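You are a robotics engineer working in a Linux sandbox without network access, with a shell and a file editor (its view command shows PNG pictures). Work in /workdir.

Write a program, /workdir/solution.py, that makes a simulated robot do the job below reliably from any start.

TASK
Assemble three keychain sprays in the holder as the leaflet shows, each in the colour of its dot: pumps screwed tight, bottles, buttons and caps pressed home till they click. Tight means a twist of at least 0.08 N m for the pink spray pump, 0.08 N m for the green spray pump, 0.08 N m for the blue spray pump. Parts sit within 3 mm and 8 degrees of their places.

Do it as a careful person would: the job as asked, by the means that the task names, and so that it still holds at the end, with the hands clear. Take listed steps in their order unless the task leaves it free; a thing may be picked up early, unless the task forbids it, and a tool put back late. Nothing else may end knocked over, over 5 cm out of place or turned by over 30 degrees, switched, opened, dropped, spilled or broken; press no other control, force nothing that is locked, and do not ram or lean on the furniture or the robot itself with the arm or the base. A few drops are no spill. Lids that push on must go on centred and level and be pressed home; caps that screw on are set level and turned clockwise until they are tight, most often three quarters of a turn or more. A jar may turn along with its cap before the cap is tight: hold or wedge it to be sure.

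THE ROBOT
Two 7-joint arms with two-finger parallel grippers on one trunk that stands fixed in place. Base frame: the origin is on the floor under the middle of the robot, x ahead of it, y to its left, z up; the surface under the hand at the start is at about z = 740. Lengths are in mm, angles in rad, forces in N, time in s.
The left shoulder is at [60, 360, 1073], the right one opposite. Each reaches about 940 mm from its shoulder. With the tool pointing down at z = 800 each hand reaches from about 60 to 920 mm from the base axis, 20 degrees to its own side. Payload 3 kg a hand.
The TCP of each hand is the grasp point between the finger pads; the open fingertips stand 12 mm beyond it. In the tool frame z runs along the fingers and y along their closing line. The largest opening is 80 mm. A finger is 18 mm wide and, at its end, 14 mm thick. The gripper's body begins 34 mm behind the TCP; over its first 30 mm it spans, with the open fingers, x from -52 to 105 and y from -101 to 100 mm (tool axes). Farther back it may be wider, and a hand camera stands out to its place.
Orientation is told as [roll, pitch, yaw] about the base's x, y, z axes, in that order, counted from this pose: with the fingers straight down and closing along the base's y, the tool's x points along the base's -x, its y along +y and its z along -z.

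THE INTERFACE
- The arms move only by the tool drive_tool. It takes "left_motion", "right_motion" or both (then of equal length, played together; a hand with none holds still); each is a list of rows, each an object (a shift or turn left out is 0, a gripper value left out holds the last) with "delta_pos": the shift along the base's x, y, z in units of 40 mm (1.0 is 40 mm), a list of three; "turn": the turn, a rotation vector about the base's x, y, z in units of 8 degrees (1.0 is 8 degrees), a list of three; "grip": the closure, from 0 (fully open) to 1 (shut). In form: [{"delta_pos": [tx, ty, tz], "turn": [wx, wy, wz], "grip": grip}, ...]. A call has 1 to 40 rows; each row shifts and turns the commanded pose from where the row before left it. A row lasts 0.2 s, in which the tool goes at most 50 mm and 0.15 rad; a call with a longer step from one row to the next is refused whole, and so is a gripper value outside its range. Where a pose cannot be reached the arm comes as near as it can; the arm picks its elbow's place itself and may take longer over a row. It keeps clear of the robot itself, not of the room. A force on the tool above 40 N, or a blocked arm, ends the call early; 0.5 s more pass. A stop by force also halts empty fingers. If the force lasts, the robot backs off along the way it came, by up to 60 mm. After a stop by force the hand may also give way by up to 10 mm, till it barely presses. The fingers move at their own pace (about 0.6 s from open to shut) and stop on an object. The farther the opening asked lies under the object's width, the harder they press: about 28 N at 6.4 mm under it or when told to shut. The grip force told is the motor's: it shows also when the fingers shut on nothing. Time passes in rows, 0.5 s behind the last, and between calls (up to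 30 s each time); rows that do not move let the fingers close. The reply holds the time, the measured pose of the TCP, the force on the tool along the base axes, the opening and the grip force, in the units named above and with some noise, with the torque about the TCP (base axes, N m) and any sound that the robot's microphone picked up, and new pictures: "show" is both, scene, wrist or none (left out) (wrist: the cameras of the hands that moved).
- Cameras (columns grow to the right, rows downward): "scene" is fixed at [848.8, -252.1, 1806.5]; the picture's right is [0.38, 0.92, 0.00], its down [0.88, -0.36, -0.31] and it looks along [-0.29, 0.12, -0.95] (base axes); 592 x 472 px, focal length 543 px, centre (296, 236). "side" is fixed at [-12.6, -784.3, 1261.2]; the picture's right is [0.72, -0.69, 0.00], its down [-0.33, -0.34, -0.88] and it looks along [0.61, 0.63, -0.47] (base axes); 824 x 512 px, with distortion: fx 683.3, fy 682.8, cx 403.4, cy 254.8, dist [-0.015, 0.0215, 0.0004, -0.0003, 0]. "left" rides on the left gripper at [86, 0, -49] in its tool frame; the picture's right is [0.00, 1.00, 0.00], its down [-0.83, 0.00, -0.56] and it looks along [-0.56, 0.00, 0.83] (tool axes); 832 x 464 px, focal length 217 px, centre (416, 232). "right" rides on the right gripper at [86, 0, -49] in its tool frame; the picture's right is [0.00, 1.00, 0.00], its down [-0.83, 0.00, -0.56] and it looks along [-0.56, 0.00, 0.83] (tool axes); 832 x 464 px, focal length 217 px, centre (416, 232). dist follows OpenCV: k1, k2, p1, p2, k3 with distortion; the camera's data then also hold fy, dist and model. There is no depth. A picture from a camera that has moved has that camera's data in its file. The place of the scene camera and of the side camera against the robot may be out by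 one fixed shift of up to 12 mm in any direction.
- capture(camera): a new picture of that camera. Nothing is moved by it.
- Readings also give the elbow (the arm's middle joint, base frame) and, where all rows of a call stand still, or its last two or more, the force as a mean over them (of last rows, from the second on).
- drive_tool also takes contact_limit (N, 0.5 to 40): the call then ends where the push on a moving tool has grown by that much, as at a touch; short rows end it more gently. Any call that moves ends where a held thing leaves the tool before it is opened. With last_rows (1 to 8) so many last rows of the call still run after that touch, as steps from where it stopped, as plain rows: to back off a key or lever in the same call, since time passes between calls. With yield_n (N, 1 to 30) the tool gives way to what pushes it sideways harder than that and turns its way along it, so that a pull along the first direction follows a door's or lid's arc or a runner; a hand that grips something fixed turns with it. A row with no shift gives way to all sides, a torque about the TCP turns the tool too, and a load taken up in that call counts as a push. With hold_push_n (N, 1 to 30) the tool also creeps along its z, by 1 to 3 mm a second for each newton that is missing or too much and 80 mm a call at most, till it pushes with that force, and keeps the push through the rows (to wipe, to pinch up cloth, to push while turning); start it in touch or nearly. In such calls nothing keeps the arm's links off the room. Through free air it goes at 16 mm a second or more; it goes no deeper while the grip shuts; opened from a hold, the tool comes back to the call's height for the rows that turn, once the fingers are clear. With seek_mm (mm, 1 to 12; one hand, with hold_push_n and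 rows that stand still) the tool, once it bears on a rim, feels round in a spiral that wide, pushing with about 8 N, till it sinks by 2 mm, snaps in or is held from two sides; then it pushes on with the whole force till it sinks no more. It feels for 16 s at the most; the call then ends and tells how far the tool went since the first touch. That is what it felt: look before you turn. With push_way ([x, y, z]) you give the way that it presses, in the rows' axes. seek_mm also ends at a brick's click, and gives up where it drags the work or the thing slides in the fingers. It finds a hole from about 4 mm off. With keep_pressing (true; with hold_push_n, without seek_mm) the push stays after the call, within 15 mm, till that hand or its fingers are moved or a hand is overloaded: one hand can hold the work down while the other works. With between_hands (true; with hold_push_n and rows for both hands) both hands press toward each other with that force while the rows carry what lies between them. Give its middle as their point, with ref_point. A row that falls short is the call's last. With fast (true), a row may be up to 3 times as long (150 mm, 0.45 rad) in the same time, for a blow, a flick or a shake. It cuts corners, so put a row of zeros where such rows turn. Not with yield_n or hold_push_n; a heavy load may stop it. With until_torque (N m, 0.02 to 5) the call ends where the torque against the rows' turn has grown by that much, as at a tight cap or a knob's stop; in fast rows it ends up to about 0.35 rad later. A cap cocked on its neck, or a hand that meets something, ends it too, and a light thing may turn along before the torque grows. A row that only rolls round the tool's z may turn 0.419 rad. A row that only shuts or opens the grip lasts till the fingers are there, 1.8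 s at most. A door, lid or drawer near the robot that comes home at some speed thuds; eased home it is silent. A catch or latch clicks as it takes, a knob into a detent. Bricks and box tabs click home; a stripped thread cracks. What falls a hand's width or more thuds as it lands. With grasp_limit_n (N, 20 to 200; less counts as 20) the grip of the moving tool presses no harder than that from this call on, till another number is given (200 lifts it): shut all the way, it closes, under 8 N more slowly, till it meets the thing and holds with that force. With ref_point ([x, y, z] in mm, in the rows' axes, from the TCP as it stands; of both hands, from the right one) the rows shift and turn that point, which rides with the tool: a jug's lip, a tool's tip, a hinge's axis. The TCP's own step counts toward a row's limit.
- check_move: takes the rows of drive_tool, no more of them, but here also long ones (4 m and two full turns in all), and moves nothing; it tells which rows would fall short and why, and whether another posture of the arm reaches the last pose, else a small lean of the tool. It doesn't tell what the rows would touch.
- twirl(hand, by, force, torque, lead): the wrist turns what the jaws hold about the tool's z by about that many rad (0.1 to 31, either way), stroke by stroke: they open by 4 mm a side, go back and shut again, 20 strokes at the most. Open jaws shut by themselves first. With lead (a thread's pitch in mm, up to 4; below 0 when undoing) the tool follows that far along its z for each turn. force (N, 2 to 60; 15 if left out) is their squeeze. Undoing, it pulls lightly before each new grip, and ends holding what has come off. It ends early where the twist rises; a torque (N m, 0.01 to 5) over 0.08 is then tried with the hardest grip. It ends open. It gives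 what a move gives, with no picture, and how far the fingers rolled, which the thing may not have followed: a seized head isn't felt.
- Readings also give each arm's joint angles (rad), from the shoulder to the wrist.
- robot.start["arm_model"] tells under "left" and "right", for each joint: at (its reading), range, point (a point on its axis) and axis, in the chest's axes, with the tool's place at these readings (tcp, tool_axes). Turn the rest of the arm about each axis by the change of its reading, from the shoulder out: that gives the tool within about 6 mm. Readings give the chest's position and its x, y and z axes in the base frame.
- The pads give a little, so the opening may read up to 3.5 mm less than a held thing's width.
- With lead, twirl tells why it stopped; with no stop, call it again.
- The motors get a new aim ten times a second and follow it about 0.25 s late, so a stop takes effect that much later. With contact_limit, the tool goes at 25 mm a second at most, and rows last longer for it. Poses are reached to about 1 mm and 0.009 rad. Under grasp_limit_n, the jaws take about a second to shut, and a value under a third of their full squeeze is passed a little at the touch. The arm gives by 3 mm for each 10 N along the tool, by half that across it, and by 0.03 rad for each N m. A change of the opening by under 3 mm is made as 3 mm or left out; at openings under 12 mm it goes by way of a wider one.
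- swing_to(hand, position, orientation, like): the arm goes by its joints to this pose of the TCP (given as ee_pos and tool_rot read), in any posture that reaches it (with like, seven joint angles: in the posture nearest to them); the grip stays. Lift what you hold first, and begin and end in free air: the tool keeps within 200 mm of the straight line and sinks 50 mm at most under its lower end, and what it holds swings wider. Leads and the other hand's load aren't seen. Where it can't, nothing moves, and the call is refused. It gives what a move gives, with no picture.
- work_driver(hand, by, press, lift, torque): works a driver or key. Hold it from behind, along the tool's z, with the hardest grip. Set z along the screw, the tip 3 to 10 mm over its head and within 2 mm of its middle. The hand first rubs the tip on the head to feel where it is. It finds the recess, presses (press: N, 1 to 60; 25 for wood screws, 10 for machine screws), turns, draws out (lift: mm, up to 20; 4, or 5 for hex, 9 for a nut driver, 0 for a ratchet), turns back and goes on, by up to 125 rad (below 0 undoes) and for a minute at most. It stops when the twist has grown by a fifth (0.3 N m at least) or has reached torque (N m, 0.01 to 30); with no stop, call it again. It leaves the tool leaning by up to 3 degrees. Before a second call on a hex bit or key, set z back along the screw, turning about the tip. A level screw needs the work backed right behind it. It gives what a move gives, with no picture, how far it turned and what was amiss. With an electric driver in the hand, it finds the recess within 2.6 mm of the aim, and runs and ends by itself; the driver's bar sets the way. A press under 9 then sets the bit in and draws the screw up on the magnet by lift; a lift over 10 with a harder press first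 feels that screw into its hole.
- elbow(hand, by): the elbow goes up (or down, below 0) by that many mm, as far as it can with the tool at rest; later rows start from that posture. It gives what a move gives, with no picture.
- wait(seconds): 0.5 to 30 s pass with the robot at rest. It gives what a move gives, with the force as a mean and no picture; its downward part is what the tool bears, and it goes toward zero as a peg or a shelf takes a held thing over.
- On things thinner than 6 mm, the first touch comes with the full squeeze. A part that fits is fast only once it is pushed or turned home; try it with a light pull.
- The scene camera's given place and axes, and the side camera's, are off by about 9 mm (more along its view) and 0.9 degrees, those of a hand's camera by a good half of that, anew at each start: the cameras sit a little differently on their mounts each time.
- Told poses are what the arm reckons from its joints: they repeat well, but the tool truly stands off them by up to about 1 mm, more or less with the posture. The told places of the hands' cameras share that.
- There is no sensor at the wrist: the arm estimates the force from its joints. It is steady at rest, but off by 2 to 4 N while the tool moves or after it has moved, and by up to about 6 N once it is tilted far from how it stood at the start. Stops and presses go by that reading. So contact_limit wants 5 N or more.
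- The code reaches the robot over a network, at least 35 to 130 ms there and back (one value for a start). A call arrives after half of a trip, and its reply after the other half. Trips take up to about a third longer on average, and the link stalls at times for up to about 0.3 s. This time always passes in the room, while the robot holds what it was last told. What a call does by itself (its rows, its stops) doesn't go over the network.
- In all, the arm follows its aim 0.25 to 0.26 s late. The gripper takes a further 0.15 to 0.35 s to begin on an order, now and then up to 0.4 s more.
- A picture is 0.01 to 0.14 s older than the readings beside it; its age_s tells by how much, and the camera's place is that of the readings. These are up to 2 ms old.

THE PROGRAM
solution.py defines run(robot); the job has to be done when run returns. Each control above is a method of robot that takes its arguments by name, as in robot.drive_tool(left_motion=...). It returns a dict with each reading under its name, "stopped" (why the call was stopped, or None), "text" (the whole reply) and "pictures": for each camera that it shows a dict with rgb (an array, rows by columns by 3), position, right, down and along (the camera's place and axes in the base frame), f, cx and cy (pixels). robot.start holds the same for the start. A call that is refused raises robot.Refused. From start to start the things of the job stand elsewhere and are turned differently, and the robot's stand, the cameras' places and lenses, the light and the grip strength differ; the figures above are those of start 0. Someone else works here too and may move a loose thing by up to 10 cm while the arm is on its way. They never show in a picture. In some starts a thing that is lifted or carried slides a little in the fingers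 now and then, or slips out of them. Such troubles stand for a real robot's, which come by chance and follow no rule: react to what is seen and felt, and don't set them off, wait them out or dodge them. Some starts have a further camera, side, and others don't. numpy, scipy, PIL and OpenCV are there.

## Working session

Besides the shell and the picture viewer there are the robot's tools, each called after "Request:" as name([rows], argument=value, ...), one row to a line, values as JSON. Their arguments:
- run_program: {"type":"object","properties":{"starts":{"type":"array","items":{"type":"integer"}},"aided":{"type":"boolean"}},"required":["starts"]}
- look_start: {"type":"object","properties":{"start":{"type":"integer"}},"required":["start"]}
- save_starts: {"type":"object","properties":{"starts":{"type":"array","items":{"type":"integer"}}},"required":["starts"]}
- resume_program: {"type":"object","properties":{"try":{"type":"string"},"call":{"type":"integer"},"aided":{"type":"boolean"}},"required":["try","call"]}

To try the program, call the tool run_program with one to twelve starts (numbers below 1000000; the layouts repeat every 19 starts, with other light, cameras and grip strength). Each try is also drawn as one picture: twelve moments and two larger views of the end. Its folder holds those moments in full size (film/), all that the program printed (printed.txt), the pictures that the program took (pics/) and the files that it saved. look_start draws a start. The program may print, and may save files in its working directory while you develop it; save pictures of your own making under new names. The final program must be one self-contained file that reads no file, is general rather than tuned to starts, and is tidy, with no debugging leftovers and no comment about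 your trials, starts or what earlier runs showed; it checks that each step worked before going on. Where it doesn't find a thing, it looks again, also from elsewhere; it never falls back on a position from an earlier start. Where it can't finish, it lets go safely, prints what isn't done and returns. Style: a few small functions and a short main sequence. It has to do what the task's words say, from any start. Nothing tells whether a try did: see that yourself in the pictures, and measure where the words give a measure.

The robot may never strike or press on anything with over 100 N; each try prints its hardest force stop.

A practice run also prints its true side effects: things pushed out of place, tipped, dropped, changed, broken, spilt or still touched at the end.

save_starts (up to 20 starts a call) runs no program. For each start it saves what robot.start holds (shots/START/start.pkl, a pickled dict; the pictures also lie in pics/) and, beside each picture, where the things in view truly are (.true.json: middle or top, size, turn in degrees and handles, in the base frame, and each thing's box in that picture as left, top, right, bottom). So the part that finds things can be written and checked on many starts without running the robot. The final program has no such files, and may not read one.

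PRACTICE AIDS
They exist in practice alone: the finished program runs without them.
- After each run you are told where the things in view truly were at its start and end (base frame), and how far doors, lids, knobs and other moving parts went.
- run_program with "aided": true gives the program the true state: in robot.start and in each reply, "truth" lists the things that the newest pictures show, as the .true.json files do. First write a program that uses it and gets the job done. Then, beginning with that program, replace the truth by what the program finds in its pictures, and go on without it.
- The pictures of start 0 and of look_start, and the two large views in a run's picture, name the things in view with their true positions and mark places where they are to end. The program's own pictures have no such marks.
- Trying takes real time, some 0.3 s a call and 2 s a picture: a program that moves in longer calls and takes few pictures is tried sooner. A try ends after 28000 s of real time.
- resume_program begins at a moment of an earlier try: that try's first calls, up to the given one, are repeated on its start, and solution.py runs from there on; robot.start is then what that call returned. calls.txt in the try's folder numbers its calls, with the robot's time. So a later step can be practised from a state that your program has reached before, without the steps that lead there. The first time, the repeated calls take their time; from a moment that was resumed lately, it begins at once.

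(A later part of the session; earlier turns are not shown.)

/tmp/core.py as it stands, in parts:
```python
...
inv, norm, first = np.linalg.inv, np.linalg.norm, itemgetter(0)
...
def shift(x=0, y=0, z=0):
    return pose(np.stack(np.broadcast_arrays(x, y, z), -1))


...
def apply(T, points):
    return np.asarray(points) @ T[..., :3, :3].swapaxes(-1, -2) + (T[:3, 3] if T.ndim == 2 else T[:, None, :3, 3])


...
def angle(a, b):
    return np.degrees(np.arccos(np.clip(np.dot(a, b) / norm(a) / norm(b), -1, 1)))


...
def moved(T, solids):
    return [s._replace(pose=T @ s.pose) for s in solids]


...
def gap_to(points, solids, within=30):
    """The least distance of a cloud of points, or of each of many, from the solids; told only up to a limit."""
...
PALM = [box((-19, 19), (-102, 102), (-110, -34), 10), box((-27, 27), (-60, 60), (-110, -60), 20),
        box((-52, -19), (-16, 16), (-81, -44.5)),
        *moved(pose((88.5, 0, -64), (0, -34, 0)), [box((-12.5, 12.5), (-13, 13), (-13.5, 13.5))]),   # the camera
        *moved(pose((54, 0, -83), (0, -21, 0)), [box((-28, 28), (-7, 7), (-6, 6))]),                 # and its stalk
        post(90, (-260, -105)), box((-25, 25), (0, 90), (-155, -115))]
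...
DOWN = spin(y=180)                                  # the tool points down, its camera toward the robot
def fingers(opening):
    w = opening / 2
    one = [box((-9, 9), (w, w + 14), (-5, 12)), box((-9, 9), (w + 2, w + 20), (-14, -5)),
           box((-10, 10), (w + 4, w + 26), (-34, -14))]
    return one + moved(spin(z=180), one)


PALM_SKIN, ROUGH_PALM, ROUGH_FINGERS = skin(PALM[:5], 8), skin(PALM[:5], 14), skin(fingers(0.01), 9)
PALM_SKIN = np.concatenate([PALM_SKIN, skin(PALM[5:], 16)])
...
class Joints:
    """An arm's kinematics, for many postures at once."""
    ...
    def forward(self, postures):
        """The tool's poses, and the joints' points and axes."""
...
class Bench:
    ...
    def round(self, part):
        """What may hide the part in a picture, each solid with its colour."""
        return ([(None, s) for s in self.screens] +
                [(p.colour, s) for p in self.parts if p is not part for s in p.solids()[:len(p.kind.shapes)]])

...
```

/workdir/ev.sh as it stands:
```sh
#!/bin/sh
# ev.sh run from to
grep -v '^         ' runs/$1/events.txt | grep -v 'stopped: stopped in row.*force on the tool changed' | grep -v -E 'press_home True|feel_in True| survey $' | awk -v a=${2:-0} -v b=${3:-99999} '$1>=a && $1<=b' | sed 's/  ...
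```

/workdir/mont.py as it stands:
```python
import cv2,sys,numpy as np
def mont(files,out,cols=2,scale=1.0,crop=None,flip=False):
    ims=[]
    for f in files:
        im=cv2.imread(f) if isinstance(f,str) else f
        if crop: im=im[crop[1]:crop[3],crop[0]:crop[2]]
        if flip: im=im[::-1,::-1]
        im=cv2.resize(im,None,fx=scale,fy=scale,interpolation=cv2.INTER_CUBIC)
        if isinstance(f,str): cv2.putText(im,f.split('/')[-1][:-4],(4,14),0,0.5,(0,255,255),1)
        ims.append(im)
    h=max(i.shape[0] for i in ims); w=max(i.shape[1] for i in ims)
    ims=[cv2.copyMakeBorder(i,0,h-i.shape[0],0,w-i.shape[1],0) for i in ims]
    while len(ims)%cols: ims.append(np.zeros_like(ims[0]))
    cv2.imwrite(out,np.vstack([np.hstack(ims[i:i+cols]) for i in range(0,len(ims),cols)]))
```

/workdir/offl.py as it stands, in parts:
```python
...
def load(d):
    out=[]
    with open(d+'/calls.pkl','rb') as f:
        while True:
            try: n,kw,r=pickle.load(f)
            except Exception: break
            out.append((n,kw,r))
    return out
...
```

Request:
run_program(starts=[19,20,23,26,29,31,34,35], aided=true)

```text
start 19: the program ran to its end; ended at 1702 s after 1247 calls; force stops 6, the hardest at 40 N; side effects: none; picture: runs/013_start19/film.png
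truly, at the start (base frame, mm): pink bottle bumper middle [554.0, 93.0, 759.0], turned -150.0 degrees; pink key ring collar middle [543.0, 301.0, 762.0], turned 180.0 degrees; green bottle bumper middle [605.0, 328.0, 759.0], turned -78.0 degrees; green key ring collar middle [543.0, 161.0, 762.0], turned -180.0 degrees; blue bottle bumper middle [608.0, 238.0, 759.0], turned -13.0 degrees; blue key ring collar middle [543.0, 231.0, 762.0], turned 180.0 degrees; pink mini bottle middle [465.0, 3.0, 764.0], turned -180.0 degrees; pink spray pump middle [556.0, -564.0, 751.0], turned -139.0 degrees; pink spray button middle [559.0, -159.0, 754.0], turned -73.0 degrees; pink dust cap middle [636.0, -436.0, 760.0], turned 125.0 degrees; green mini bottle middle [735.0, 175.0, 765.0], turned -11.0 degrees; green spray pump middle [758.0, -6.0, 760.0], turned -66.0 degrees; green spray button middle [716.0, -453.0, 746.0], turned 178.0 degrees; green dust cap middle [484.0, -381.0, 760.0], turned 144.0 degrees; blue mini bottle middle [682.0, 221.0, 765.0], turned 57.0 degrees; blue spray pump middle [778.0, -345.0, 760.0], turned -47.0 degrees
truly, at the end (base frame, mm): pink bottle bumper middle [641.0, 36.0, 769.0], turned -90.0 degrees; pink key ring collar middle [543.0, 301.0, 762.0], turned 180.0 degrees; green bottle bumper middle [640.0, -44.0, 769.0], turned -90.0 degrees; green key ring collar middle [543.0, 161.0, 762.0], turned 180.0 degrees; blue bottle bumper middle [641.0, -124.0, 769.0], turned 1.0 degrees; blue key ring collar middle [543.0, 231.0, 762.0], turned 180.0 degrees; pink mini bottle middle [675.0, 271.0, 789.0], turned -180.0 degrees; pink spray pump middle [556.0, -564.0, 751.0], turned -139.0 degrees; pink spray button middle [559.0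, -159.0, 754.0], turned -73.0 degrees; pink dust cap middle [636.0, -436.0, 760.0], turned 125.0 degrees; green mini bottle middle [514.0, -29.0, 789.0], turned 91.0 degrees; green spray pump middle [504.0, -232.0, 759.0], turned 129.0 degrees; green spray button middle [571.0, -373.0, 754.0], turned 62.0 degrees; green dust cap middle [484.0, -381.0, 760.0], turned 144.0 degrees; blue mini bottle middle [632.0, 164.0, 765.0], turned 50.0 degrees; blue spray pump middle [617.0, -282.0, 760.0], turned 114.0 degrees
Trouble: the fingers missed the blue pump
Trouble: the right arm was stopped on its way
Trouble: the right arm was stopped on its way
Trouble: the right arm was stopped on its way
Trouble: the right arm was stopped on its way
Trouble: the right arm was stopped on its way
Trouble: the pink bumper cannot be brought to its seat
Trouble: the left arm has no free way
Trouble: the left arm has no free way
Trouble: the left arm has no free way
Trouble: the left arm has no free way
Trouble: the left arm has no free way
Trouble: the right arm has no free way
Trouble: the right arm has no free way
Trouble: the right arm has no free way
Trouble: the right arm has no free way
Trouble: the right arm has no free way
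s None or not any(self.follow(route, goal) for route in self.routes(goal, end)):
                              ~~~~~~~~~~~^^^^^^^^^^^^^
  File "solution.py", line 552, in follow
    reply = self.call('swing_to', hand=self.name, position=T[:3, 3].tolist(), orientation=angles.tolist(),
                      like=q.tolist())
  File "solution.py", line 460, in call
    reply = getattr(self.robot, control)(**arguments)
  File "solution.py", line 1568, in call
    if s.t > 1700: raise RuntimeError('dev time limit')
                   ^^^^^^^^^^^^^^^^^^^^^^^^^^^^^^^^^^^^
RuntimeError: dev time limit

calls 1248 t 1702.3

start 20: the program ran to its end; ended at 1701 s after 1269 calls; force stops 0; side effects: spray flask green is still touched; picture: runs/013_start20/film.png
truly, at the start (base frame, mm): pink bottle bumper middle [699.0, 248.0, 759.0], turned 5.0 degrees; pink key ring collar middle [493.0, 301.0, 762.0], turned 180.0 degrees; green bottle bumper middle [611.0, 170.0, 759.0], turned 74.0 degrees; green key ring collar middle [493.0, 161.0, 762.0], turned -180.0 degrees; blue bottle bumper middle [497.0, -107.0, 759.0], turned -64.0 degrees; blue key ring collar middle [493.0, 231.0, 762.0], turned -180.0 degrees; pink mini bottle middle [595.0, 342.0, 765.0], turned 82.0 degrees; pink spray pump middle [433.0, -252.0, 760.0], turned 147.0 degrees; pink spray button middle [652.0, -146.0, 754.0], turned -46.0 degrees; pink dust cap middle [606.0, -257.0, 760.0], turned 151.0 degrees; green mini bottle middle [454.0, 385.0, 757.0], turned 86.0 degrees; green spray pump middle [684.0, -3.0, 760.0], turned 19.0 degrees; green spray button middle [447.0, -430.0, 754.0], turned -158.0 degrees; green dust cap middle [514.0, 15.0, 760.0], turned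 93.0 degrees; blue mini bottle middle [529.0, 352.0, 765.0], turned 102.0 degrees; blue spray pump middle [528.0, -264.0, 760.0], turned 26.0 degrees
truly, at the end (base frame, mm): pink bottle bumper middle [591.0, 36.0, 769.0], turned 0.0 degrees; pink key ring collar middle [493.0, 301.0, 762.0], turned 180.0 degrees; green bottle bumper middle [591.0, -44.0, 769.0], turned 90.0 degrees; green key ring collar middle [493.0, 161.0, 762.0], turned -180.0 degrees; blue bottle bumper middle [591.0, -124.0, 769.0], turned -90.0 degrees; blue key ring collar middle [493.0, 231.0, 762.0], turned -180.0 degrees; pink mini bottle middle [668.0, -403.0, 837.0], turned -14.0 degrees; pink spray pump middle [433.0, -247.0, 759.0], turned 62.0 degrees; pink spray button middle [551.0, -343.0, 754.0], turned -45.0 degrees; pink dust cap middle [606.0, -257.0, 760.0], turned 151.0 degrees; green mini bottle middle [590.0, -44.0, 857.0], turned 179.0 degrees; green spray pump middle [683.0, 0.0, 760.0], turned 106.0 degrees; green spray button middle [447.0, -430.0, 754.0], turned -158.0 degrees; green dust cap middle [580.0, 241.0, 760.0], turned 95.0 degrees; blue mini bottle middle [492.0, -24.0, 765.0], turned -76.0 degrees; blue spray pump middle [533.0, -274.0, 759.0], turned -65.0 degrees
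Trouble: the left arm has no free way
Trouble: the left arm has no free way
Trouble: the left arm has no free way
Trouble: the right arm has no free way
Trouble: the right arm has no free way
Trouble: the right arm has no free way
Trouble: the left arm has no free way
Trouble: the left arm has no free way
Trouble: the left arm has no free way
Trouble: the left arm has no free way
Trouble: the left arm has no free way
Trouble: the left arm has no free way
Trouble: the blue bottle slipped out of the hand
s None or not any(self.follow(route, goal) for route in self.routes(goal, end)):
                              ~~~~~~~~~~~^^^^^^^^^^^^^
  File "solution.py", line 552, in follow
    reply = self.call('swing_to', hand=self.name, position=T[:3, 3].tolist(), orientation=angles.tolist(),
                      like=q.tolist())
  File "solution.py", line 460, in call
    reply = getattr(self.robot, control)(**arguments)
  File "solution.py", line 1568, in call
    if s.t > 1700: raise RuntimeError('dev time limit')
                   ^^^^^^^^^^^^^^^^^^^^^^^^^^^^^^^^^^^^
RuntimeError: dev time limit

calls 1270 t 1700.9

start 23: the program ran to its end; ended at 1701 s after 1268 calls; force stops 0; side effects: spray flask pink on the floor; picture: runs/013_start23/film.png
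truly, at the start (base frame, mm): pink bottle bumper middle [464.0, 511.0, 758.0], turned -178.0 degrees; pink key ring collar middle [443.0, 451.0, 762.0], turned 180.0 degrees; green bottle bumper middle [630.0, 373.0, 759.0], turned -89.0 degrees; green key ring collar middle [443.0, 311.0, 762.0], turned -180.0 degrees; blue bottle bumper middle [640.0, 293.0, 759.0], turned -100.0 degrees; blue key ring collar middle [443.0, 381.0, 762.0], turned 180.0 degrees; pink mini bottle middle [358.0, 404.0, 761.0], turned -180.0 degrees; pink spray pump middle [634.0, -297.0, 760.0], turned 74.0 degrees; pink spray button middle [376.0, 31.0, 754.0], turned -47.0 degrees; pink dust cap middle [468.0, -321.0, 751.0], turned -10.0 degrees; green mini bottle middle [403.0, 497.0, 765.0], turned -39.0 degrees; green spray pump middle [428.0, -127.0, 760.0], turned 154.0 degrees; green spray button middle [639.0, -31.0, 754.0], turned 52.0 degrees; green dust cap middle [528.0, -129.0, 760.0], turned -40.0 degrees; blue mini bottle middle [617.0, 220.0, 765.0], turned -116.0 degrees; blue spray pump middle [465.0, -2.0, 764.0], turned 161.0 degrees
truly, at the end (base frame, mm): pink bottle bumper middle [541.0, 186.0, 769.0], turned 180.0 degrees; pink key ring collar middle [443.0, 451.0, 762.0], turned 180.0 degrees; green bottle bumper middle [541.0, 106.0, 769.0], turned -90.0 degrees; green key ring collar middle [443.0, 311.0, 762.0], turned -180.0 degrees; blue bottle bumper middle [541.0, 26.0, 769.0], turned -90.0 degrees; blue key ring collar middle [443.0, 381.0, 762.0], turned 180.0 degrees; pink mini bottle middle [398.0, -133.0, 41.0], turned 87.0 degrees; pink spray pump middle [636.0, -293.0, 759.0], turned 68.0 degrees; pink spray button middle [376.0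, 31.0, 754.0], turned -47.0 degrees; pink dust cap middle [468.0, -321.0, 751.0], turned -10.0 degrees; green mini bottle middle [578.0, 345.0, 789.0], turned 180.0 degrees; green spray pump middle [426.0, -126.0, 760.0], turned 156.0 degrees; green spray button middle [486.0, -210.0, 754.0], turned 23.0 degrees; green dust cap middle [528.0, -129.0, 760.0], turned -40.0 degrees; blue mini bottle middle [562.0, -210.0, 789.0], turned 90.0 degrees; blue spray pump middle [465.0, -4.0, 764.0], turned -146.0 degrees
Trouble: the pink bumper does not go on
Trouble: the left arm has no free way
Trouble: the left arm has no free way
Trouble: the left arm has no free way
Trouble: the left arm has no free way
Trouble: the right arm has no free way
Trouble: the right arm has no free way
Trouble: the right arm has no free way
Trouble: the right arm has no free way
Trouble: the right arm has no free way
Trouble: the right arm has no free way
Trouble: the right arm has no free way
h.arms]
             ~~~~^^^^^^^^^^^^
  File "solution.py", line 861, in tour
    views.append(arm.look())
                 ~~~~~~~~^^
  File "solution.py", line 1600, in _look2
    v=_look(arm); f=_sys._getframe(1); tags=[]; part=None
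  File "solution.py", line 454, in look
    view = View(self.robot.capture(camera=self.name)['pictures'][self.name], self.white)
                ~~~~~~~~~~~~~~~~~~^^^^^^^^^^^^^^^^^^
  File "solution.py", line 1568, in call
    if s.t > 1700: raise RuntimeError('dev time limit')
                   ^^^^^^^^^^^^^^^^^^^^^^^^^^^^^^^^^^^^
RuntimeError: dev time limit

calls 1269 t 1701.4

start 26: the program ran to its end; ended at 1702 s after 1276 calls; force stops 0; side effects: none; picture: runs/013_start26/film.png
truly, at the start (base frame, mm): pink bottle bumper middle [505.0, 35.0, 759.0], turned -149.0 degrees; pink key ring collar middle [493.0, 301.0, 762.0], turned -180.0 degrees; green bottle bumper middle [674.0, 6.0, 759.0], turned 86.0 degrees; green key ring collar middle [493.0, 161.0, 762.0], turned -180.0 degrees; blue bottle bumper middle [439.0, 48.0, 759.0], turned -93.0 degrees; blue key ring collar middle [493.0, 231.0, 762.0], turned -180.0 degrees; pink mini bottle middle [513.0, 99.0, 765.0], turned 19.0 degrees; pink spray pump middle [636.0, -228.0, 760.0], turned 128.0 degrees; pink spray button middle [452.0, -2.0, 754.0], turned 48.0 degrees; pink dust cap middle [697.0, -191.0, 760.0], turned -12.0 degrees; green mini bottle middle [686.0, 96.0, 765.0], turned -13.0 degrees; green spray pump middle [500.0, -22.0, 760.0], turned 129.0 degrees; green spray button middle [476.0, -195.0, 754.0], turned -119.0 degrees; green dust cap middle [515.0, -381.0, 760.0], turned -80.0 degrees; blue mini bottle middle [561.0, 199.0, 765.0], turned -93.0 degrees; blue spray pump middle [677.0, -143.0, 760.0], turned 54.0 degrees
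truly, at the end (base frame, mm): pink bottle bumper middle [591.0, 36.0, 769.0], turned -179.0 degrees; pink key ring collar middle [493.0, 301.0, 762.0], turned -180.0 degrees; green bottle bumper middle [591.0, -44.0, 769.0], turned 90.0 degrees; green key ring collar middle [493.0, 161.0, 762.0], turned -180.0 degrees; blue bottle bumper middle [591.0, -123.0, 769.0], turned -89.0 degrees; blue key ring collar middle [493.0, 231.0, 762.0], turned -180.0 degrees; pink mini bottle middle [461.0, -118.0, 789.0], turned 91.0 degrees; pink spray pump middle [565.0, -286.0, 760.0], turned -113.0 degrees; pink spray button middle [452.0, -2.0, 754.0], turned 48.0 degrees; pink dust cap middle [697.0, -191.0, 760.0], turned -12.0 degrees; green mini bottle middle [686.0, 96.0, 765.0], turned -13.0 degrees; green spray pump middle [499.0, -23.0, 760.0], turned -142.0 degrees; green spray button middle [476.0, -195.0, 754.0], turned -119.0 degrees; green dust cap middle [515.0, -381.0, 760.0], turned -80.0 degrees; blue mini bottle middle [561.0, 199.0, 765.0], turned -93.0 degrees; blue spray pump middle [475.0, -314.0, 759.0], turned -134.0 degrees
Trouble: the left arm has no free way
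Trouble: the left arm has no free way
Trouble: the left arm has no free way
Trouble: the left arm has no free way
Trouble: the left arm has no free way
Trouble: the left arm has no free way
Trouble: the left arm has no free way
Trouble: the left arm has no free way
Trouble: the left arm has no free way
Trouble: the left arm has no free way
Trouble: the left arm has no free way
Trouble: the left arm has no free way
Trouble: the left arm has no free way
Trouble: the left arm has no free way
Trouble: the left arm has no free way
Trouble: the left arm has no free way
s None or not any(self.follow(route, goal) for route in self.routes(goal, end)):
                              ~~~~~~~~~~~^^^^^^^^^^^^^
  File "solution.py", line 552, in follow
    reply = self.call('swing_to', hand=self.name, position=T[:3, 3].tolist(), orientation=angles.tolist(),
                      like=q.tolist())
  File "solution.py", line 460, in call
    reply = getattr(self.robot, control)(**arguments)
  File "solution.py", line 1568, in call
    if s.t > 1700: raise RuntimeError('dev time limit')
                   ^^^^^^^^^^^^^^^^^^^^^^^^^^^^^^^^^^^^
RuntimeError: dev time limit

calls 1277 t 1701.9

start 29: the program ran to its end; ended at 1702 s after 1254 calls; force stops 0; side effects: none; picture: runs/013_start29/film.png
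truly, at the start (base frame, mm): pink bottle bumper middle [568.0, 30.0, 759.0], turned 30.0 degrees; pink key ring collar middle [593.0, 351.0, 762.0], turned -180.0 degrees; green bottle bumper middle [713.0, 387.0, 759.0], turned 52.0 degrees; green key ring collar middle [593.0, 211.0, 762.0], turned -180.0 degrees; blue bottle bumper middle [706.0, 272.0, 759.0], turned 56.0 degrees; blue key ring collar middle [593.0, 281.0, 762.0], turned -180.0 degrees; pink mini bottle middle [782.0, 404.0, 765.0], turned 94.0 degrees; pink spray pump middle [517.0, -232.0, 751.0], turned 161.0 degrees; pink spray button middle [622.0, -107.0, 754.0], turned -89.0 degrees; pink dust cap middle [740.0, -168.0, 760.0], turned -108.0 degrees; green mini bottle middle [800.0, 3.0, 765.0], turned -93.0 degrees; green spray pump middle [598.0, -51.0, 760.0], turned 61.0 degrees; green spray button middle [605.0, -378.0, 754.0], turned 134.0 degrees; green dust cap middle [688.0, -356.0, 760.0], turned -159.0 degrees; blue mini bottle middle [548.0, 162.0, 765.0], turned 171.0 degrees; blue spray pump middle [772.0, -102.0, 760.0], turned -66.0 degrees
truly, at the end (base frame, mm): pink bottle bumper middle [691.0, 86.0, 769.0], turned 90.0 degrees; pink key ring collar middle [593.0, 351.0, 762.0], turned -180.0 degrees; green bottle bumper middle [691.0, 6.0, 769.0], turned 0.0 degrees; green key ring collar middle [593.0, 211.0, 762.0], turned -180.0 degrees; blue bottle bumper middle [691.0, -73.0, 769.0], turned 90.0 degrees; blue key ring collar middle [593.0, 281.0, 762.0], turned -180.0 degrees; pink mini bottle middle [680.0, 246.0, 789.0], turned 90.0 degrees; pink spray pump middle [563.0, -304.0, 760.0], turned -139.0 degrees; pink spray button middle [636.0, -308.0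, 754.0], turned -118.0 degrees; pink dust cap middle [591.0, -279.0, 760.0], turned 162.0 degrees; green mini bottle middle [599.0, -230.0, 765.0], turned 6.0 degrees; green spray pump middle [558.0, -143.0, 759.0], turned -123.0 degrees; green spray button middle [605.0, -378.0, 754.0], turned 134.0 degrees; green dust cap middle [688.0, -356.0, 760.0], turned -159.0 degrees; blue mini bottle middle [548.0, 162.0, 765.0], turned 172.0 degrees; blue spray pump middle [713.0, -278.0, 760.0], turned -100.0 degrees
Trouble: the left arm has no free way
Trouble: the right arm has no free way
Trouble: the right arm has no free way
Trouble: the right arm has no free way
Trouble: the right arm has no free way
Trouble: the right arm has no free way
Trouble: the right arm has no free way
Trouble: the right arm has no free way
Trouble: the right arm has no free way
Trouble: the right arm has no free way
Trouble: the right arm has no free way
Trouble: the right arm has no free way
h.arms]
             ~~~~^^^^^^^^^^^^
  File "solution.py", line 861, in tour
    views.append(arm.look())
                 ~~~~~~~~^^
  File "solution.py", line 1600, in _look2
    v=_look(arm); f=_sys._getframe(1); tags=[]; part=None
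  File "solution.py", line 454, in look
    view = View(self.robot.capture(camera=self.name)['pictures'][self.name], self.white)
                ~~~~~~~~~~~~~~~~~~^^^^^^^^^^^^^^^^^^
  File "solution.py", line 1568, in call
    if s.t > 1700: raise RuntimeError('dev time limit')
                   ^^^^^^^^^^^^^^^^^^^^^^^^^^^^^^^^^^^^
RuntimeError: dev time limit

calls 1255 t 1701.9

start 31: the program ran to its end; ended at 1700 s after 1285 calls; force stops 1, the hardest at 40 N; side effects: none; picture: runs/013_start31/film.png
truly, at the start (base frame, mm): pink bottle bumper middle [547.0, 420.0, 756.0], turned 95.0 degrees; pink key ring collar middle [543.0, 351.0, 762.0], turned -180.0 degrees; green bottle bumper middle [552.0, 120.0, 759.0], turned -33.0 degrees; green key ring collar middle [543.0, 211.0, 762.0], turned -180.0 degrees; blue bottle bumper middle [719.0, -14.0, 759.0], turned 79.0 degrees; blue key ring collar middle [543.0, 281.0, 762.0], turned -180.0 degrees; pink mini bottle middle [710.0, 276.0, 765.0], turned -49.0 degrees; pink spray pump middle [652.0, -419.0, 751.0], turned -92.0 degrees; pink spray button middle [451.0, -375.0, 746.0], turned -138.0 degrees; pink dust cap middle [485.0, 84.0, 760.0], turned -44.0 degrees; green mini bottle middle [620.0, 366.0, 765.0], turned -51.0 degrees; green spray pump middle [560.0, 36.0, 760.0], turned 138.0 degrees; green spray button middle [665.0, -160.0, 754.0], turned -126.0 degrees; green dust cap middle [567.0, -235.0, 760.0], turned -84.0 degrees; blue mini bottle middle [774.0, 382.0, 763.0], turned 0.0 degrees; blue spray pump middle [599.0, -151.0, 760.0], turned 102.0 degrees
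truly, at the end (base frame, mm): pink bottle bumper middle [641.0, 86.0, 769.0], turned 89.0 degrees; pink key ring collar middle [543.0, 351.0, 762.0], turned 180.0 degrees; green bottle bumper middle [641.0, 7.0, 769.0], turned 0.0 degrees; green key ring collar middle [543.0, 211.0, 762.0], turned -180.0 degrees; blue bottle bumper middle [640.0, -73.0, 769.0], turned 0.0 degrees; blue key ring collar middle [543.0, 281.0, 762.0], turned -180.0 degrees; pink mini bottle middle [630.0, -237.0, 765.0], turned 55.0 degrees; pink spray pump middle [652.0, -419.0, 751.0], turned -92.0 degrees; pink spray button middle [451.0, -375.0, 746.0], turned -138.0 degrees; pink dust cap middle [485.0, 84.0, 760.0], turned -44.0 degrees; green mini bottle middle [512.0, -189.0, 789.0], turned 91.0 degrees; green spray pump middle [560.0, 36.0, 760.0], turned 138.0 degrees; green spray button middle [510.0, -292.0, 754.0], turned -126.0 degrees; green dust cap middle [567.0, -235.0, 760.0], turned -84.0 degrees; blue mini bottle middle [774.0, 382.0, 763.0], turned 0.0 degrees; blue spray pump middle [592.0, -133.0, 759.0], turned 90.0 degrees
Trouble: the green bumper does not go on
Trouble: the blue bumper does not go on
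Trouble: the left arm has no free way
Trouble: the left arm has no free way
Trouble: the left arm has no free way
Trouble: the left arm has no free way
Trouble: the left arm has no free way
Trouble: the left arm has no free way
Trouble: the left arm has no free way
Trouble: the left arm has no free way
Trouble: the left arm has no free way
Trouble: the left arm has no free way
Trouble: the left arm has no free way
Trouble: the left arm has no free way
s None or not any(self.follow(route, goal) for route in self.routes(goal, end)):
                              ~~~~~~~~~~~^^^^^^^^^^^^^
  File "solution.py", line 552, in follow
    reply = self.call('swing_to', hand=self.name, position=T[:3, 3].tolist(), orientation=angles.tolist(),
                      like=q.tolist())
  File "solution.py", line 460, in call
    reply = getattr(self.robot, control)(**arguments)
  File "solution.py", line 1568, in call
    if s.t > 1700: raise RuntimeError('dev time limit')
                   ^^^^^^^^^^^^^^^^^^^^^^^^^^^^^^^^^^^^
RuntimeError: dev time limit

calls 1286 t 1700.4

start 34: the program ran to its end; ended at 1700 s after 1206 calls; force stops 1, the hardest at 40 N; side effects: none; picture: runs/013_start34/film.png
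truly, at the start (base frame, mm): pink bottle bumper middle [526.0, 37.0, 759.0], turned 111.0 degrees; pink key ring collar middle [593.0, 351.0, 762.0], turned -180.0 degrees; green bottle bumper middle [558.0, 140.0, 759.0], turned -104.0 degrees; green key ring collar middle [593.0, 211.0, 762.0], turned -180.0 degrees; blue bottle bumper middle [559.0, -29.0, 759.0], turned -36.0 degrees; blue key ring collar middle [593.0, 281.0, 762.0], turned -180.0 degrees; pink mini bottle middle [604.0, 72.0, 765.0], turned 110.0 degrees; pink spray pump middle [826.0, -96.0, 751.0], turned -6.0 degrees; pink spray button middle [587.0, 27.0, 754.0], turned -136.0 degrees; pink dust cap middle [757.0, -134.0, 760.0], turned 166.0 degrees; green mini bottle middle [681.0, 296.0, 765.0], turned 25.0 degrees; green spray pump middle [744.0, -399.0, 760.0], turned -158.0 degrees; green spray button middle [543.0, -350.0, 754.0], turned -42.0 degrees; green dust cap middle [503.0, -101.0, 751.0], turned -90.0 degrees; blue mini bottle middle [849.0, 264.0, 757.0], turned 17.0 degrees; blue spray pump middle [620.0, -313.0, 760.0], turned 123.0 degrees
truly, at the end (base frame, mm): pink bottle bumper middle [690.0, 86.0, 769.0], turned 90.0 degrees; pink key ring collar middle [593.0, 351.0, 762.0], turned -180.0 degrees; green bottle bumper middle [691.0, 7.0, 769.0], turned -90.0 degrees; green key ring collar middle [593.0, 211.0, 762.0], turned -180.0 degrees; blue bottle bumper middle [690.0, -74.0, 769.0], turned -91.0 degrees; blue key ring collar middle [593.0, 281.0, 762.0], turned -180.0 degrees; pink mini bottle middle [576.0, -54.0, 789.0], turned 90.0 degrees; pink spray pump middle [666.0, -220.0, 759.0], turned -31.0 degrees; pink spray button middle [587.0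, 27.0, 754.0], turned -136.0 degrees; pink dust cap middle [757.0, -134.0, 760.0], turned 166.0 degrees; green mini bottle middle [681.0, 296.0, 765.0], turned 25.0 degrees; green spray pump middle [744.0, -399.0, 760.0], turned -158.0 degrees; green spray button middle [543.0, -350.0, 754.0], turned -42.0 degrees; green dust cap middle [503.0, -101.0, 751.0], turned -90.0 degrees; blue mini bottle middle [561.0, -188.0, 765.0], turned 4.0 degrees; blue spray pump middle [620.0, -313.0, 760.0], turned 123.0 degrees
Trouble: the right arm was stopped on its way
Trouble: the left arm has no free way
Trouble: the left arm has no free way
Trouble: the left arm has no free way
Trouble: the left arm has no free way
Trouble: the left arm has no free way
Trouble: the left arm has no free way
Trouble: the left arm has no free way
Trouble: the left arm has no free way
Trouble: the left arm has no free way
Trouble: the left arm has no free way
Trouble: the left arm has no free way
Trouble: the left arm has no free way
^^^^^^^^^^^^^^^^
  File "solution.py", line 1615, in w
    r=fn(*a,**k)
  File "solution.py", line 1283, in take
    view = arm.look()
  File "solution.py", line 1600, in _look2
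    v=_look(arm); f=_sys._getframe(1); tags=[]; part=None
  File "solution.py", line 454, in look
    view = View(self.robot.capture(camera=self.name)['pictures'][self.name], self.white)
                ~~~~~~~~~~~~~~~~~~^^^^^^^^^^^^^^^^^^
  File "solution.py", line 1568, in call
    if s.t > 1700: raise RuntimeError('dev time limit')
                   ^^^^^^^^^^^^^^^^^^^^^^^^^^^^^^^^^^^^
RuntimeError: dev time limit

calls 1207 t 1700.1

start 35: the program ran to its end; ended at 1702 s after 1234 calls; force stops 0; side effects: none; picture: runs/013_start35/film.png
truly, at the start (base frame, mm): pink bottle bumper middle [428.0, 488.0, 759.0], turned 172.0 degrees; pink key ring collar middle [493.0, 451.0, 762.0], turned 180.0 degrees; green bottle bumper middle [421.0, 270.0, 758.0], turned -129.0 degrees; green key ring collar middle [493.0, 311.0, 762.0], turned -180.0 degrees; blue bottle bumper middle [692.0, 190.0, 759.0], turned -4.0 degrees; blue key ring collar middle [493.0, 381.0, 762.0], turned 180.0 degrees; pink mini bottle middle [669.0, 30.0, 765.0], turned 166.0 degrees; pink spray pump middle [577.0, -120.0, 760.0], turned 52.0 degrees; pink spray button middle [457.0, -183.0, 754.0], turned 120.0 degrees; pink dust cap middle [457.0, 146.0, 760.0], turned -87.0 degrees; green mini bottle middle [480.0, 502.0, 765.0], turned 85.0 degrees; green spray pump middle [618.0, -266.0, 760.0], turned 146.0 degrees; green spray button middle [722.0, -82.0, 747.0], turned -88.0 degrees; green dust cap middle [665.0, -291.0, 760.0], turned -147.0 degrees; blue mini bottle middle [458.0, 199.0, 765.0], turned 142.0 degrees; blue spray pump middle [456.0, -49.0, 760.0], turned 127.0 degrees
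truly, at the end (base frame, mm): pink bottle bumper middle [591.0, 186.0, 769.0], turned -180.0 degrees; pink key ring collar middle [493.0, 451.0, 762.0], turned -178.0 degrees; green bottle bumper middle [591.0, 106.0, 769.0], turned -90.0 degrees; green key ring collar middle [493.0, 311.0, 762.0], turned -180.0 degrees; blue bottle bumper middle [591.0, 26.0, 769.0], turned 0.0 degrees; blue key ring collar middle [493.0, 381.0, 762.0], turned -180.0 degrees; pink mini bottle middle [495.0, -128.0, 768.0], turned 144.0 degrees; pink spray pump middle [578.0, -117.0, 759.0], turned 72.0 degrees; pink spray button middle [454.0, -193.0, 754.0], turned 119.0 degrees; pink dust cap middle [457.0, 146.0, 760.0], turned -87.0 degrees; green mini bottle middle [595.0, -180.0, 789.0], turned 90.0 degrees; green spray pump middle [617.0, -264.0, 760.0], turned 115.0 degrees; green spray button middle [536.0, -210.0, 754.0], turned -89.0 degrees; green dust cap middle [476.0, -254.0, 760.0], turned -146.0 degrees; blue mini bottle middle [600.0, 437.0, 765.0], turned 22.0 degrees; blue spray pump middle [456.0, -47.0, 760.0], turned 99.0 degrees
Trouble: the left arm has no free way
Trouble: the left arm has no free way
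Trouble: the left arm has no free way
Trouble: the left arm has no free way
Trouble: the left arm has no free way
Trouble: the left arm has no free way
Trouble: the left arm has no free way
Trouble: the left arm has no free way
Trouble: the left arm has no free way
Trouble: the left arm has no free way
Trouble: the left arm has no free way
Trouble: the left arm has no free way
Trouble: the left arm has no free way
Trouble: the left arm has no free way
Trouble: the left arm has no free way
s None or not any(self.follow(route, goal) for route in self.routes(goal, end)):
                              ~~~~~~~~~~~^^^^^^^^^^^^^
  File "solution.py", line 552, in follow
    reply = self.call('swing_to', hand=self.name, position=T[:3, 3].tolist(), orientation=angles.tolist(),
                      like=q.tolist())
  File "solution.py", line 460, in call
    reply = getattr(self.robot, control)(**arguments)
  File "solution.py", line 1568, in call
    if s.t > 1700: raise RuntimeError('dev time limit')
                   ^^^^^^^^^^^^^^^^^^^^^^^^^^^^^^^^^^^^
RuntimeError: dev time limit

calls 1235 t 1701.5
```

```bash
cd /workdir; ./ev.sh 013_start26 0 330; python - <<'E'
from offl import *
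from collections import Counter
import re
c=Counter()
for d in glob.glob('runs/013*'):
    for n,kw,r in load(d):
        if 'refused' in r: c[re.sub(r'[-\d.]+','#',r['refused'])[:200]]+=1
print(c)
E
```

```text
 37 64 inspect pink pump right share 0.84 err [-0.0 -0.5 -0.0] tilt 90/90 
 47 81 take pink pump right move cost 2.0 w 1.6 
 51 88 lower pink pump over -0.1 F [-1.4 -0.8 5.6] 
 53 90 set_down right 
 60 101 inspect blue pump right share 0.83 err [-2.1 1.4 -0.0] tilt 90/90 
 68 114 take blue pump right move cost 1.2 w 1.8 
 73 124 lower blue pump over -0.2 F [-0.9 -0.2 2.1] 
 75 126 set_down right 
 83 140 inspect pink bumper left share 0.83 err [-1.2 0.2 -0.0] tilt 0/0 
 83 140 orient pink bumper True views 2 [0.42, 1.34] err [-1.2 0.2 -0.0] tilt 0/0 
 91 151 take pink bumper left fit cost 3.7 w 38.5 
 93 152 measure_hold pink bumper left share 0.55 d(tool) [-0.0 -0.0 0.0] [-0.0 0.0 0.0] err [-0.1 0.4 0.2] tilt 0/0 
 96 156 lower pink bumper over 6.5 F [-0.5 0.4 1.4] 
 99 159 lower pink bumper over 6.9 F [0.8 -2.5 2.3] 
 102 162 lower pink bumper over 7.7 F [0.0 -0.7 0.5] 
 105 166 lower pink bumper over 6.8 F [-1.1 -0.3 0.9] 
 108 169 lower pink bumper over 8.0 F [-0.1 -0.3 1.2] 
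 111 172 lower pink bumper over 8.6 F [0.6 -1.4 1.2] 
 114 175 lower pink bumper over 9.2 F [0.8 0.2 0.3] 
 114 175 feel_in False [0.3 -3.1 9.2] 
 116 176 measure_hold pink bumper left share 0.54 d(tool) [-0.0 -0.0 -0.0] [-0.0 0.0 0.0] err [0.0 -0.0 -0.4] tilt 0/0 
 119 181 lower pink bumper over 0.0 F [0.8 -1.5 1.0] 
 122 183 fit_part DONE pink bumper err [-0.9 0.3 -0.0] tilt 0/0 
 128 191 inspect green bumper left share 0.84 err [-0.7 0.4 -0.0] tilt 0/0 
 128 191 orient green bumper True views 2 [1.09, 0.38] err [-0.7 0.4 -0.0] tilt 0/0 
 136 201 take green bumper left fit cost 0.2 w 38.7 
 138 202 measure_hold green bumper left share 0.66 d(tool) [0.0 0.0 0.0] [0.0 0.0 -0.0] err [-0.9 0.5 -0.0] tilt 0/1 
 141 206 lower green bumper over 6.0 F [0.4 -1.0 0.6] 
 144 209 lower green bumper over 0.1 F [1.2 0.8 1.2] 
 147 212 fit_part DONE green bumper err [-0.8 0.3 -0.0] tilt 0/0 
 153 220 inspect blue bumper left share 0.84 err [-1.0 0.1 -0.0] tilt 0/0 
 153 220 orient blue bumper True views 2 [0.38, 1.48] err [-1.0 0.1 -0.0] tilt 0/0 
 161 230 take blue bumper left fit cost 0.2 w 39.0 
 164 233 measure_hold blue bumper left share 0.53 d(tool) [0.0 0.0 0.0] [0.0 -0.0 0.0] err [0.4 0.6 -0.2] tilt 0/0 
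 167 238 lower blue bumper over -0.4 F [1.4 -0.8 1.2] 
 170 240 fit_part DONE blue bumper err [-0.7 -0.7 -0.0] tilt 0/0 
 176 249 inspect pink bottle left share 0.79 err [0.2 0.5 -0.0] tilt 90/90 
 184 259 take pink bottle left pass cost 2.2 w 32.5 
 191 269 measure_hold pink bottle left share 0.53 d(tool) [1.6 0.3 -0.2] [-0.0 -0.0 -0.0] err [0.4 -0.7 -0.2] tilt 45/45 
 199 281 hand_over pink bottle to right w 32.5 
 218 294 TROUBLE the left arm has no free way
 222 301 lower pink bottle over -0.5 F [0.2 -0.5 1.7] 
 224 303 set_down right 
 261 366 inspect pink bottle right share 0.57 err [-0.5 -1.4 0.5] tilt 0/0 
 269 376 take pink bottle right fit cost 0.2 w 32.5 
 286 388 TROUBLE the left arm has no free way
 290 394 lower pink bottle over -0.3 F [0.0 0.4 1.7] 
 292 396 set_down right 
 329 454 inspect pink bottle right share 0.58 err [-0.7 -0.3 0.5] tilt 0/0 
Counter({'it found no way there; nothing moved': 963})
```

```bash
cd /workdir; export OMP_NUM_THREADS=1 OPENBLAS_NUM_THREADS=1; python - <<'E'
from offl import *
C=load('runs/013_start26')
for i in range(196,222):
    n,kw,r=C[i]
    if n=='swing_to':
        h=kw['hand']; print(i,h,np.round(kw['position']),np.degrees(kw['orientation']).round(),np.round(kw['like'],2),'REF' if 'refused' in r else np.round(r[h+'_joint angles'],2))
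    else: print(i,n)
r=C[201][2]
for k in r:
    if k not in('text','pictures','truth'): print(k,r[k])
E
```

```text
196 drive_tool
197 drive_tool
198 left [ 489.  187. 1008.] [-21. -25. -47.] [ 0.08 -0.2   0.15  2.52  0.82  0.86 -1.24] [ 0.12 -0.2   0.11  2.52  0.82  0.85 -1.24]
199 left [ 400.  376. 1040.] [ 0. -0.  0.] [-0.37 -0.66  0.32  2.74  0.22  1.04 -0.23] [-0.39 -0.66  0.33  2.74  0.23  1.05 -0.24]
200 right [546. -11. 895.] [24.  8.  4.] [ 0.61  0.38 -0.07  2.06  0.71  0.75 -0.03] [ 0.61  0.38 -0.07  2.06  0.71  0.75 -0.03]
201 right [590.  37. 866.] [0. 0. 0.] [ 0.76  0.6  -0.13  1.77  0.11  0.78  0.58] [ 0.75  0.6  -0.12  1.77  0.1   0.78  0.58]
202 capture
203 drive_tool
204 left [488. 277. 974.] [ -3.  -1. -30.] [ 0.02 -0.19  0.16  2.56  0.12  0.76 -0.44] [ 0.02 -0.2   0.16  2.56  0.12  0.77 -0.44]
205 left [520. 157. 847.] [  0.  -0. -60.] [ 0.43  0.27 -0.01  2.39  0.01  0.48 -0.63] REF
206 left [489. 277. 974.] [ -3.  -1. -30.] [ 0.02 -0.19  0.16  2.56  0.12  0.76 -0.44] [ 0.02 -0.19  0.16  2.56  0.12  0.76 -0.44]
207 left [520. 157. 847.] [  0.  -0. -60.] [ 0.43  0.27 -0.01  2.39  0.01  0.48 -0.63] REF
208 left [520. 157. 877.] [  0.  -0. -60.] [ 0.42  0.2  -0.    2.39  0.    0.55 -0.63] REF
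209 left [489. 277. 974.] [ -3.  -1. -30.] [ 0.02 -0.19  0.16  2.56  0.12  0.76 -0.44] [ 0.02 -0.19  0.16  2.56  0.12  0.76 -0.44]
210 left [520. 157. 877.] [  0.  -0. -60.] [ 0.42  0.2  -0.    2.39  0.    0.55 -0.63] REF
211 left [489. 278. 974.] [ -3.  -1. -30.] [ 0.02 -0.19  0.16  2.56  0.12  0.77 -0.44] [ 0.02 -0.19  0.16  2.56  0.12  0.77 -0.44]
212 left [520. 157. 847.] [  0.  -0. -60.] [ 0.43  0.27 -0.01  2.39  0.01  0.48 -0.63] REF
213 left [490. 279. 987.] [ -3.  -1. -30.] [ 0.02 -0.22  0.16  2.55  0.12  0.8  -0.44] [ 0.02 -0.22  0.16  2.55  0.12  0.8  -0.44]
214 left [520. 157. 847.] [  0.  -0. -60.] [ 0.43  0.27 -0.01  2.39  0.01  0.48 -0.63] REF
215 left [ 490.  279. 1047.] [ -3.  -1. -30.] [ 0.08 -0.31  0.08  2.47  0.1   0.97 -0.42] [ 0.08 -0.31  0.08  2.47  0.09  0.97 -0.42]
216 left [520. 157. 847.] [  0.  -0. -60.] [ 0.43  0.27 -0.01  2.39  0.01  0.48 -0.63] REF
217 left [ 400.  376. 1040.] [-0. -0. -0.] [-0.12 -0.63  0.07  2.75  0.05  1.02 -0.09] [-0.1  -0.63  0.05  2.75  0.04  1.02 -0.08]
218 left [520. 157. 847.] [  0.  -0. -60.] [ 0.43  0.27 -0.01  2.39  0.01  0.48 -0.63] REF
219 right [ 461. -118.  854.] [ 0. -0.  0.] [ 0.5   0.18  0.04  2.51 -0.02  0.45  0.55] [ 0.51  0.18  0.03  2.51 -0.01  0.46  0.55]
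220 drive_tool
221 drive_tool
stopped None
time_s 284.7
left_ee_pos [399.9, 376.2, 1040.1]
left_tool_rot [-0.003, 0.002, -0.004]
left_contact_force [0.5, -0.4, -0.3]
left_ft_torque [-0.01, 0.09, 0.1]
left_grip_width 44.7
left_gripper_force 0.1
left_joint angles [-0.386, -0.656, 0.328, 2.738, 0.232, 1.047, -0.243]
left_elbow [-51.3, 285.8, 1370.9]
right_ee_pos [590.2, 36.4, 865.9]
right_tool_rot [0.002, -0.002, 0.002]
right_contact_force [-0.3, -0.7, -0.6]
right_ft_torque [0.2, -0.17, 0.16]
right_grip_width 33.3
right_gripper_force 26.4
right_joint angles [0.749, 0.599, -0.119, 1.77, 0.096, 0.778, 0.581]
right_elbow [246.9, -200.0, 1288.0]
chest position [0.0, 0.1, 1073.0]
chest axes [[1.0, 0.0001, 0.0001], [-0.0001, 1.0, 0.0001], [-0.0001, -0.0001, 1.0]]
```

```bash
cd /workdir; export OMP_NUM_THREADS=1 OPENBLAS_NUM_THREADS=1; cat > t22.py <<'E'
from offl import *
from collections import Counter
rows=[]
def T_of(p,o):
    T=shift(*p); T[:3,:3]=Rotation.from_euler('xyz',o).as_matrix(); return T@DOWN
for d in sorted(glob.glob('runs/'+sys.argv[1]+'*')):
    C=load(d); st=dict(C[0][2]); J={h:Joints(st,h) for h in ('left','right')}; seen=set()
    for i,(n,kw,r) in enumerate(C):
        if n=='swing_to':
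            h=kw['hand']; o='left' if h=='right' else 'right'
            A=T_of(kw['position'],kw['orientation']); B=T_of(st[o+'_ee_pos'],st[o+'_tool_rot'])
            key=(h,tuple(np.round(np.array(kw['position'])/5)),'refused' in r)
            if key not in seen:
                seen.add(key)
                g=gap_to(apply(A,PALM_SKIN),moved(B,PALM+fingers(40)),150)
                pa=J[h].forward(np.array([kw['like']]))[1][0]; pb=J[o].forward(np.array([st[o+'_joint angles']]))[1][0]
                la=np.linspace(pa[3],pa[5],12); lb=np.linspace(pb[3],pb[5],12)
                f=norm(la[:,None]-lb[None],axis=2).min(); w=norm(pa[5]-pb[5])
                if g<150 or 'refused' in r: rows.append((round(g),round(f),round(w),round(norm((A-B)[:3,3])),round(angle(A[:3,2],B[:3,2])),'REF' if 'refused' in r else 'ok',d[-2:],i))
        st.update({k:v for k,v in r.items() if k!='pictures'})
rows.sort()
print('REF',Counter((r[0]//5*5) for r in rows if r[5]=='REF'))
print('ok',sorted(Counter((r[0]//5*5) for r in rows if r[5]=='ok').items()))
print([r for r in rows if r[5]=='ok'][:25]); print([r for r in rows if r[5]=='REF'][-25:])
E
python t22.py 013
```

```text
REF Counter({10: 72, 40: 7, 5: 5, 0: 1})
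ok [(10, 2), (40, 6), (45, 1), (70, 1), (75, 10), (115, 2), (120, 7), (130, 2), (135, 8), (140, 3), (145, 4)]
[(11, 220, 220, 152, 0, 'ok', '20', 486), (11, 253, 253, 184, 0, 'ok', '23', 754), (41, 242, 242, 184, 0, 'ok', '20', 491), (41, 342, 342, 283, 4, 'ok', '23', 139), (42, 286, 286, 228, 0, 'ok', '23', 759), (43, 277, 277, 229, 0, 'ok', '20', 498), (44, 239, 239, 185, 0, 'ok', '20', 1250), (44, 274, 274, 229, 0, 'ok', '20', 1257), (45, 275, 275, 230, 0, 'ok', '20', 1255), (74, 280, 280, 97, 87, 'ok', '23', 483), (75, 283, 283, 93, 90, 'ok', '23', 389), (76, 290, 290, 94, 90, 'ok', '20', 219), (77, 290, 290, 95, 90, 'ok', '20', 462), (77, 290, 290, 95, 90, 'ok', '26', 189), (78, 292, 292, 96, 90, 'ok', '35', 216), (78, 298, 298, 96, 90, 'ok', '31', 428), (78, 306, 306, 96, 90, 'ok', '29', 277), (78, 308, 308, 96, 90, 'ok', '34', 310), (79, 298, 298, 97, 90, 'ok', '19', 395), (79, 300, 300, 97, 90, 'ok', '19', 762), (119, 345, 345, 282, 2, 'ok', '20', 822), (119, 351, 351, 283, 1, 'ok', '20', 312), (120, 346, 346, 282, 3, 'ok', '20', 234), (120, 346, 346, 283, 3, 'ok', '26', 204), (121, 347, 347, 283, 3, 'ok', '26', 211)]
[(12, 214, 214, 142, 0, 'REF', '19', 411), (12, 215, 215, 143, 0, 'REF', '31', 675), (12, 216, 216, 141, 0, 'REF', '35', 234), (12, 218, 218, 140, 0, 'REF', '20', 391), (12, 218, 218, 141, 0, 'REF', '20', 388), (12, 219, 219, 141, 0, 'REF', '20', 826), (12, 219, 219, 141, 0, 'REF', '26', 205), (12, 219, 219, 142, 0, 'REF', '31', 744), (12, 219, 219, 143, 0, 'REF', '19', 575), (12, 221, 221, 141, 0, 'REF', '35', 388), (12, 222, 222, 141, 0, 'REF', '35', 991), (12, 223, 223, 143, 0, 'REF', '35', 988), (12, 224, 224, 143, 0, 'REF', '35', 385), (12, 226, 226, 141, 0, 'REF', '20', 734), (12, 226, 226, 141, 0, 'REF', '26', 813), (12, 227, 227, 141, 0, 'REF',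 '26', 275), (13, 217, 217, 143, 0, 'REF', '35', 231), (13, 224, 224, 143, 0, 'REF', '35', 452), (43, 206, 227, 186, 0, 'REF', '29', 380), (43, 215, 232, 186, 0, 'REF', '19', 864), (43, 222, 238, 185, 0, 'REF', '23', 846), (43, 224, 238, 184, 0, 'REF', '20', 586), (43, 240, 268, 229, 0, 'REF', '19', 869), (43, 248, 274, 228, 0, 'REF', '20', 669), (44, 237, 267, 230, 0, 'REF', '29', 465)]
```

```bash
cd /workdir; for s in 19 20 23 29 31 34 35; do echo == $s; grep -E 'TROUBLE|stopped:|heard' runs/013_start$s/events.txt | grep -v 'no free way' | grep -v 'force on the tool changed' | cut -c1-110 | sed 's/  */ /g'; done
```

```text
== 19
 68 116 TROUBLE the fingers missed the blue pump
 136 227 stopped: stopped (right hand): the force on the tool passed its limit at 40 N (
 136 230 TROUBLE the right arm was stopped on its way
 137 230 stopped: stopped in row 6 (right hand): the force on the tool passed its limit 
 138 232 stopped: stopped (right hand): the force on the tool passed its limit at 40 N (
 138 233 TROUBLE the right arm was stopped on its way
 139 233 stopped: stopped (right hand): the force on the tool passed its limit at 40 N (
 139 234 TROUBLE the right arm was stopped on its way
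 140 234 stopped: stopped (right hand): the force on the tool passed its limit at 40 N (
 140 235 TROUBLE the right arm was stopped on its way
 141 235 stopped: stopped (right hand): the force on the tool passed its limit at 40 N (
 141 236 TROUBLE the right arm was stopped on its way
 241 387 TROUBLE the pink bumper cannot be brought to its seat
 458 671 heard: thud
== 20
 342 476 heard: thud
 699 941 heard: thud
1007 1346 heard: thud
1140 1518 heard: thud
1170 1570 stopped: stopped (left hand): the held thing left the tool; the commanded pose 
1170 1572 TROUBLE the blue bottle slipped out of the hand
== 23
 212 302 TROUBLE the pink bumper does not go on
 458 622 heard: thud, thud
== 29
== 31
 177 235 TROUBLE the green bumper does not go on
 308 402 TROUBLE the blue bumper does not go on
 579 754 stopped: stopped in row 1 (right hand): the force on the tool passed its limit 
== 34
 85 144 stopped: stopped (right hand): the force on the tool passed its limit at 40 N (
 85 146 TROUBLE the right arm was stopped on its way
== 35
```

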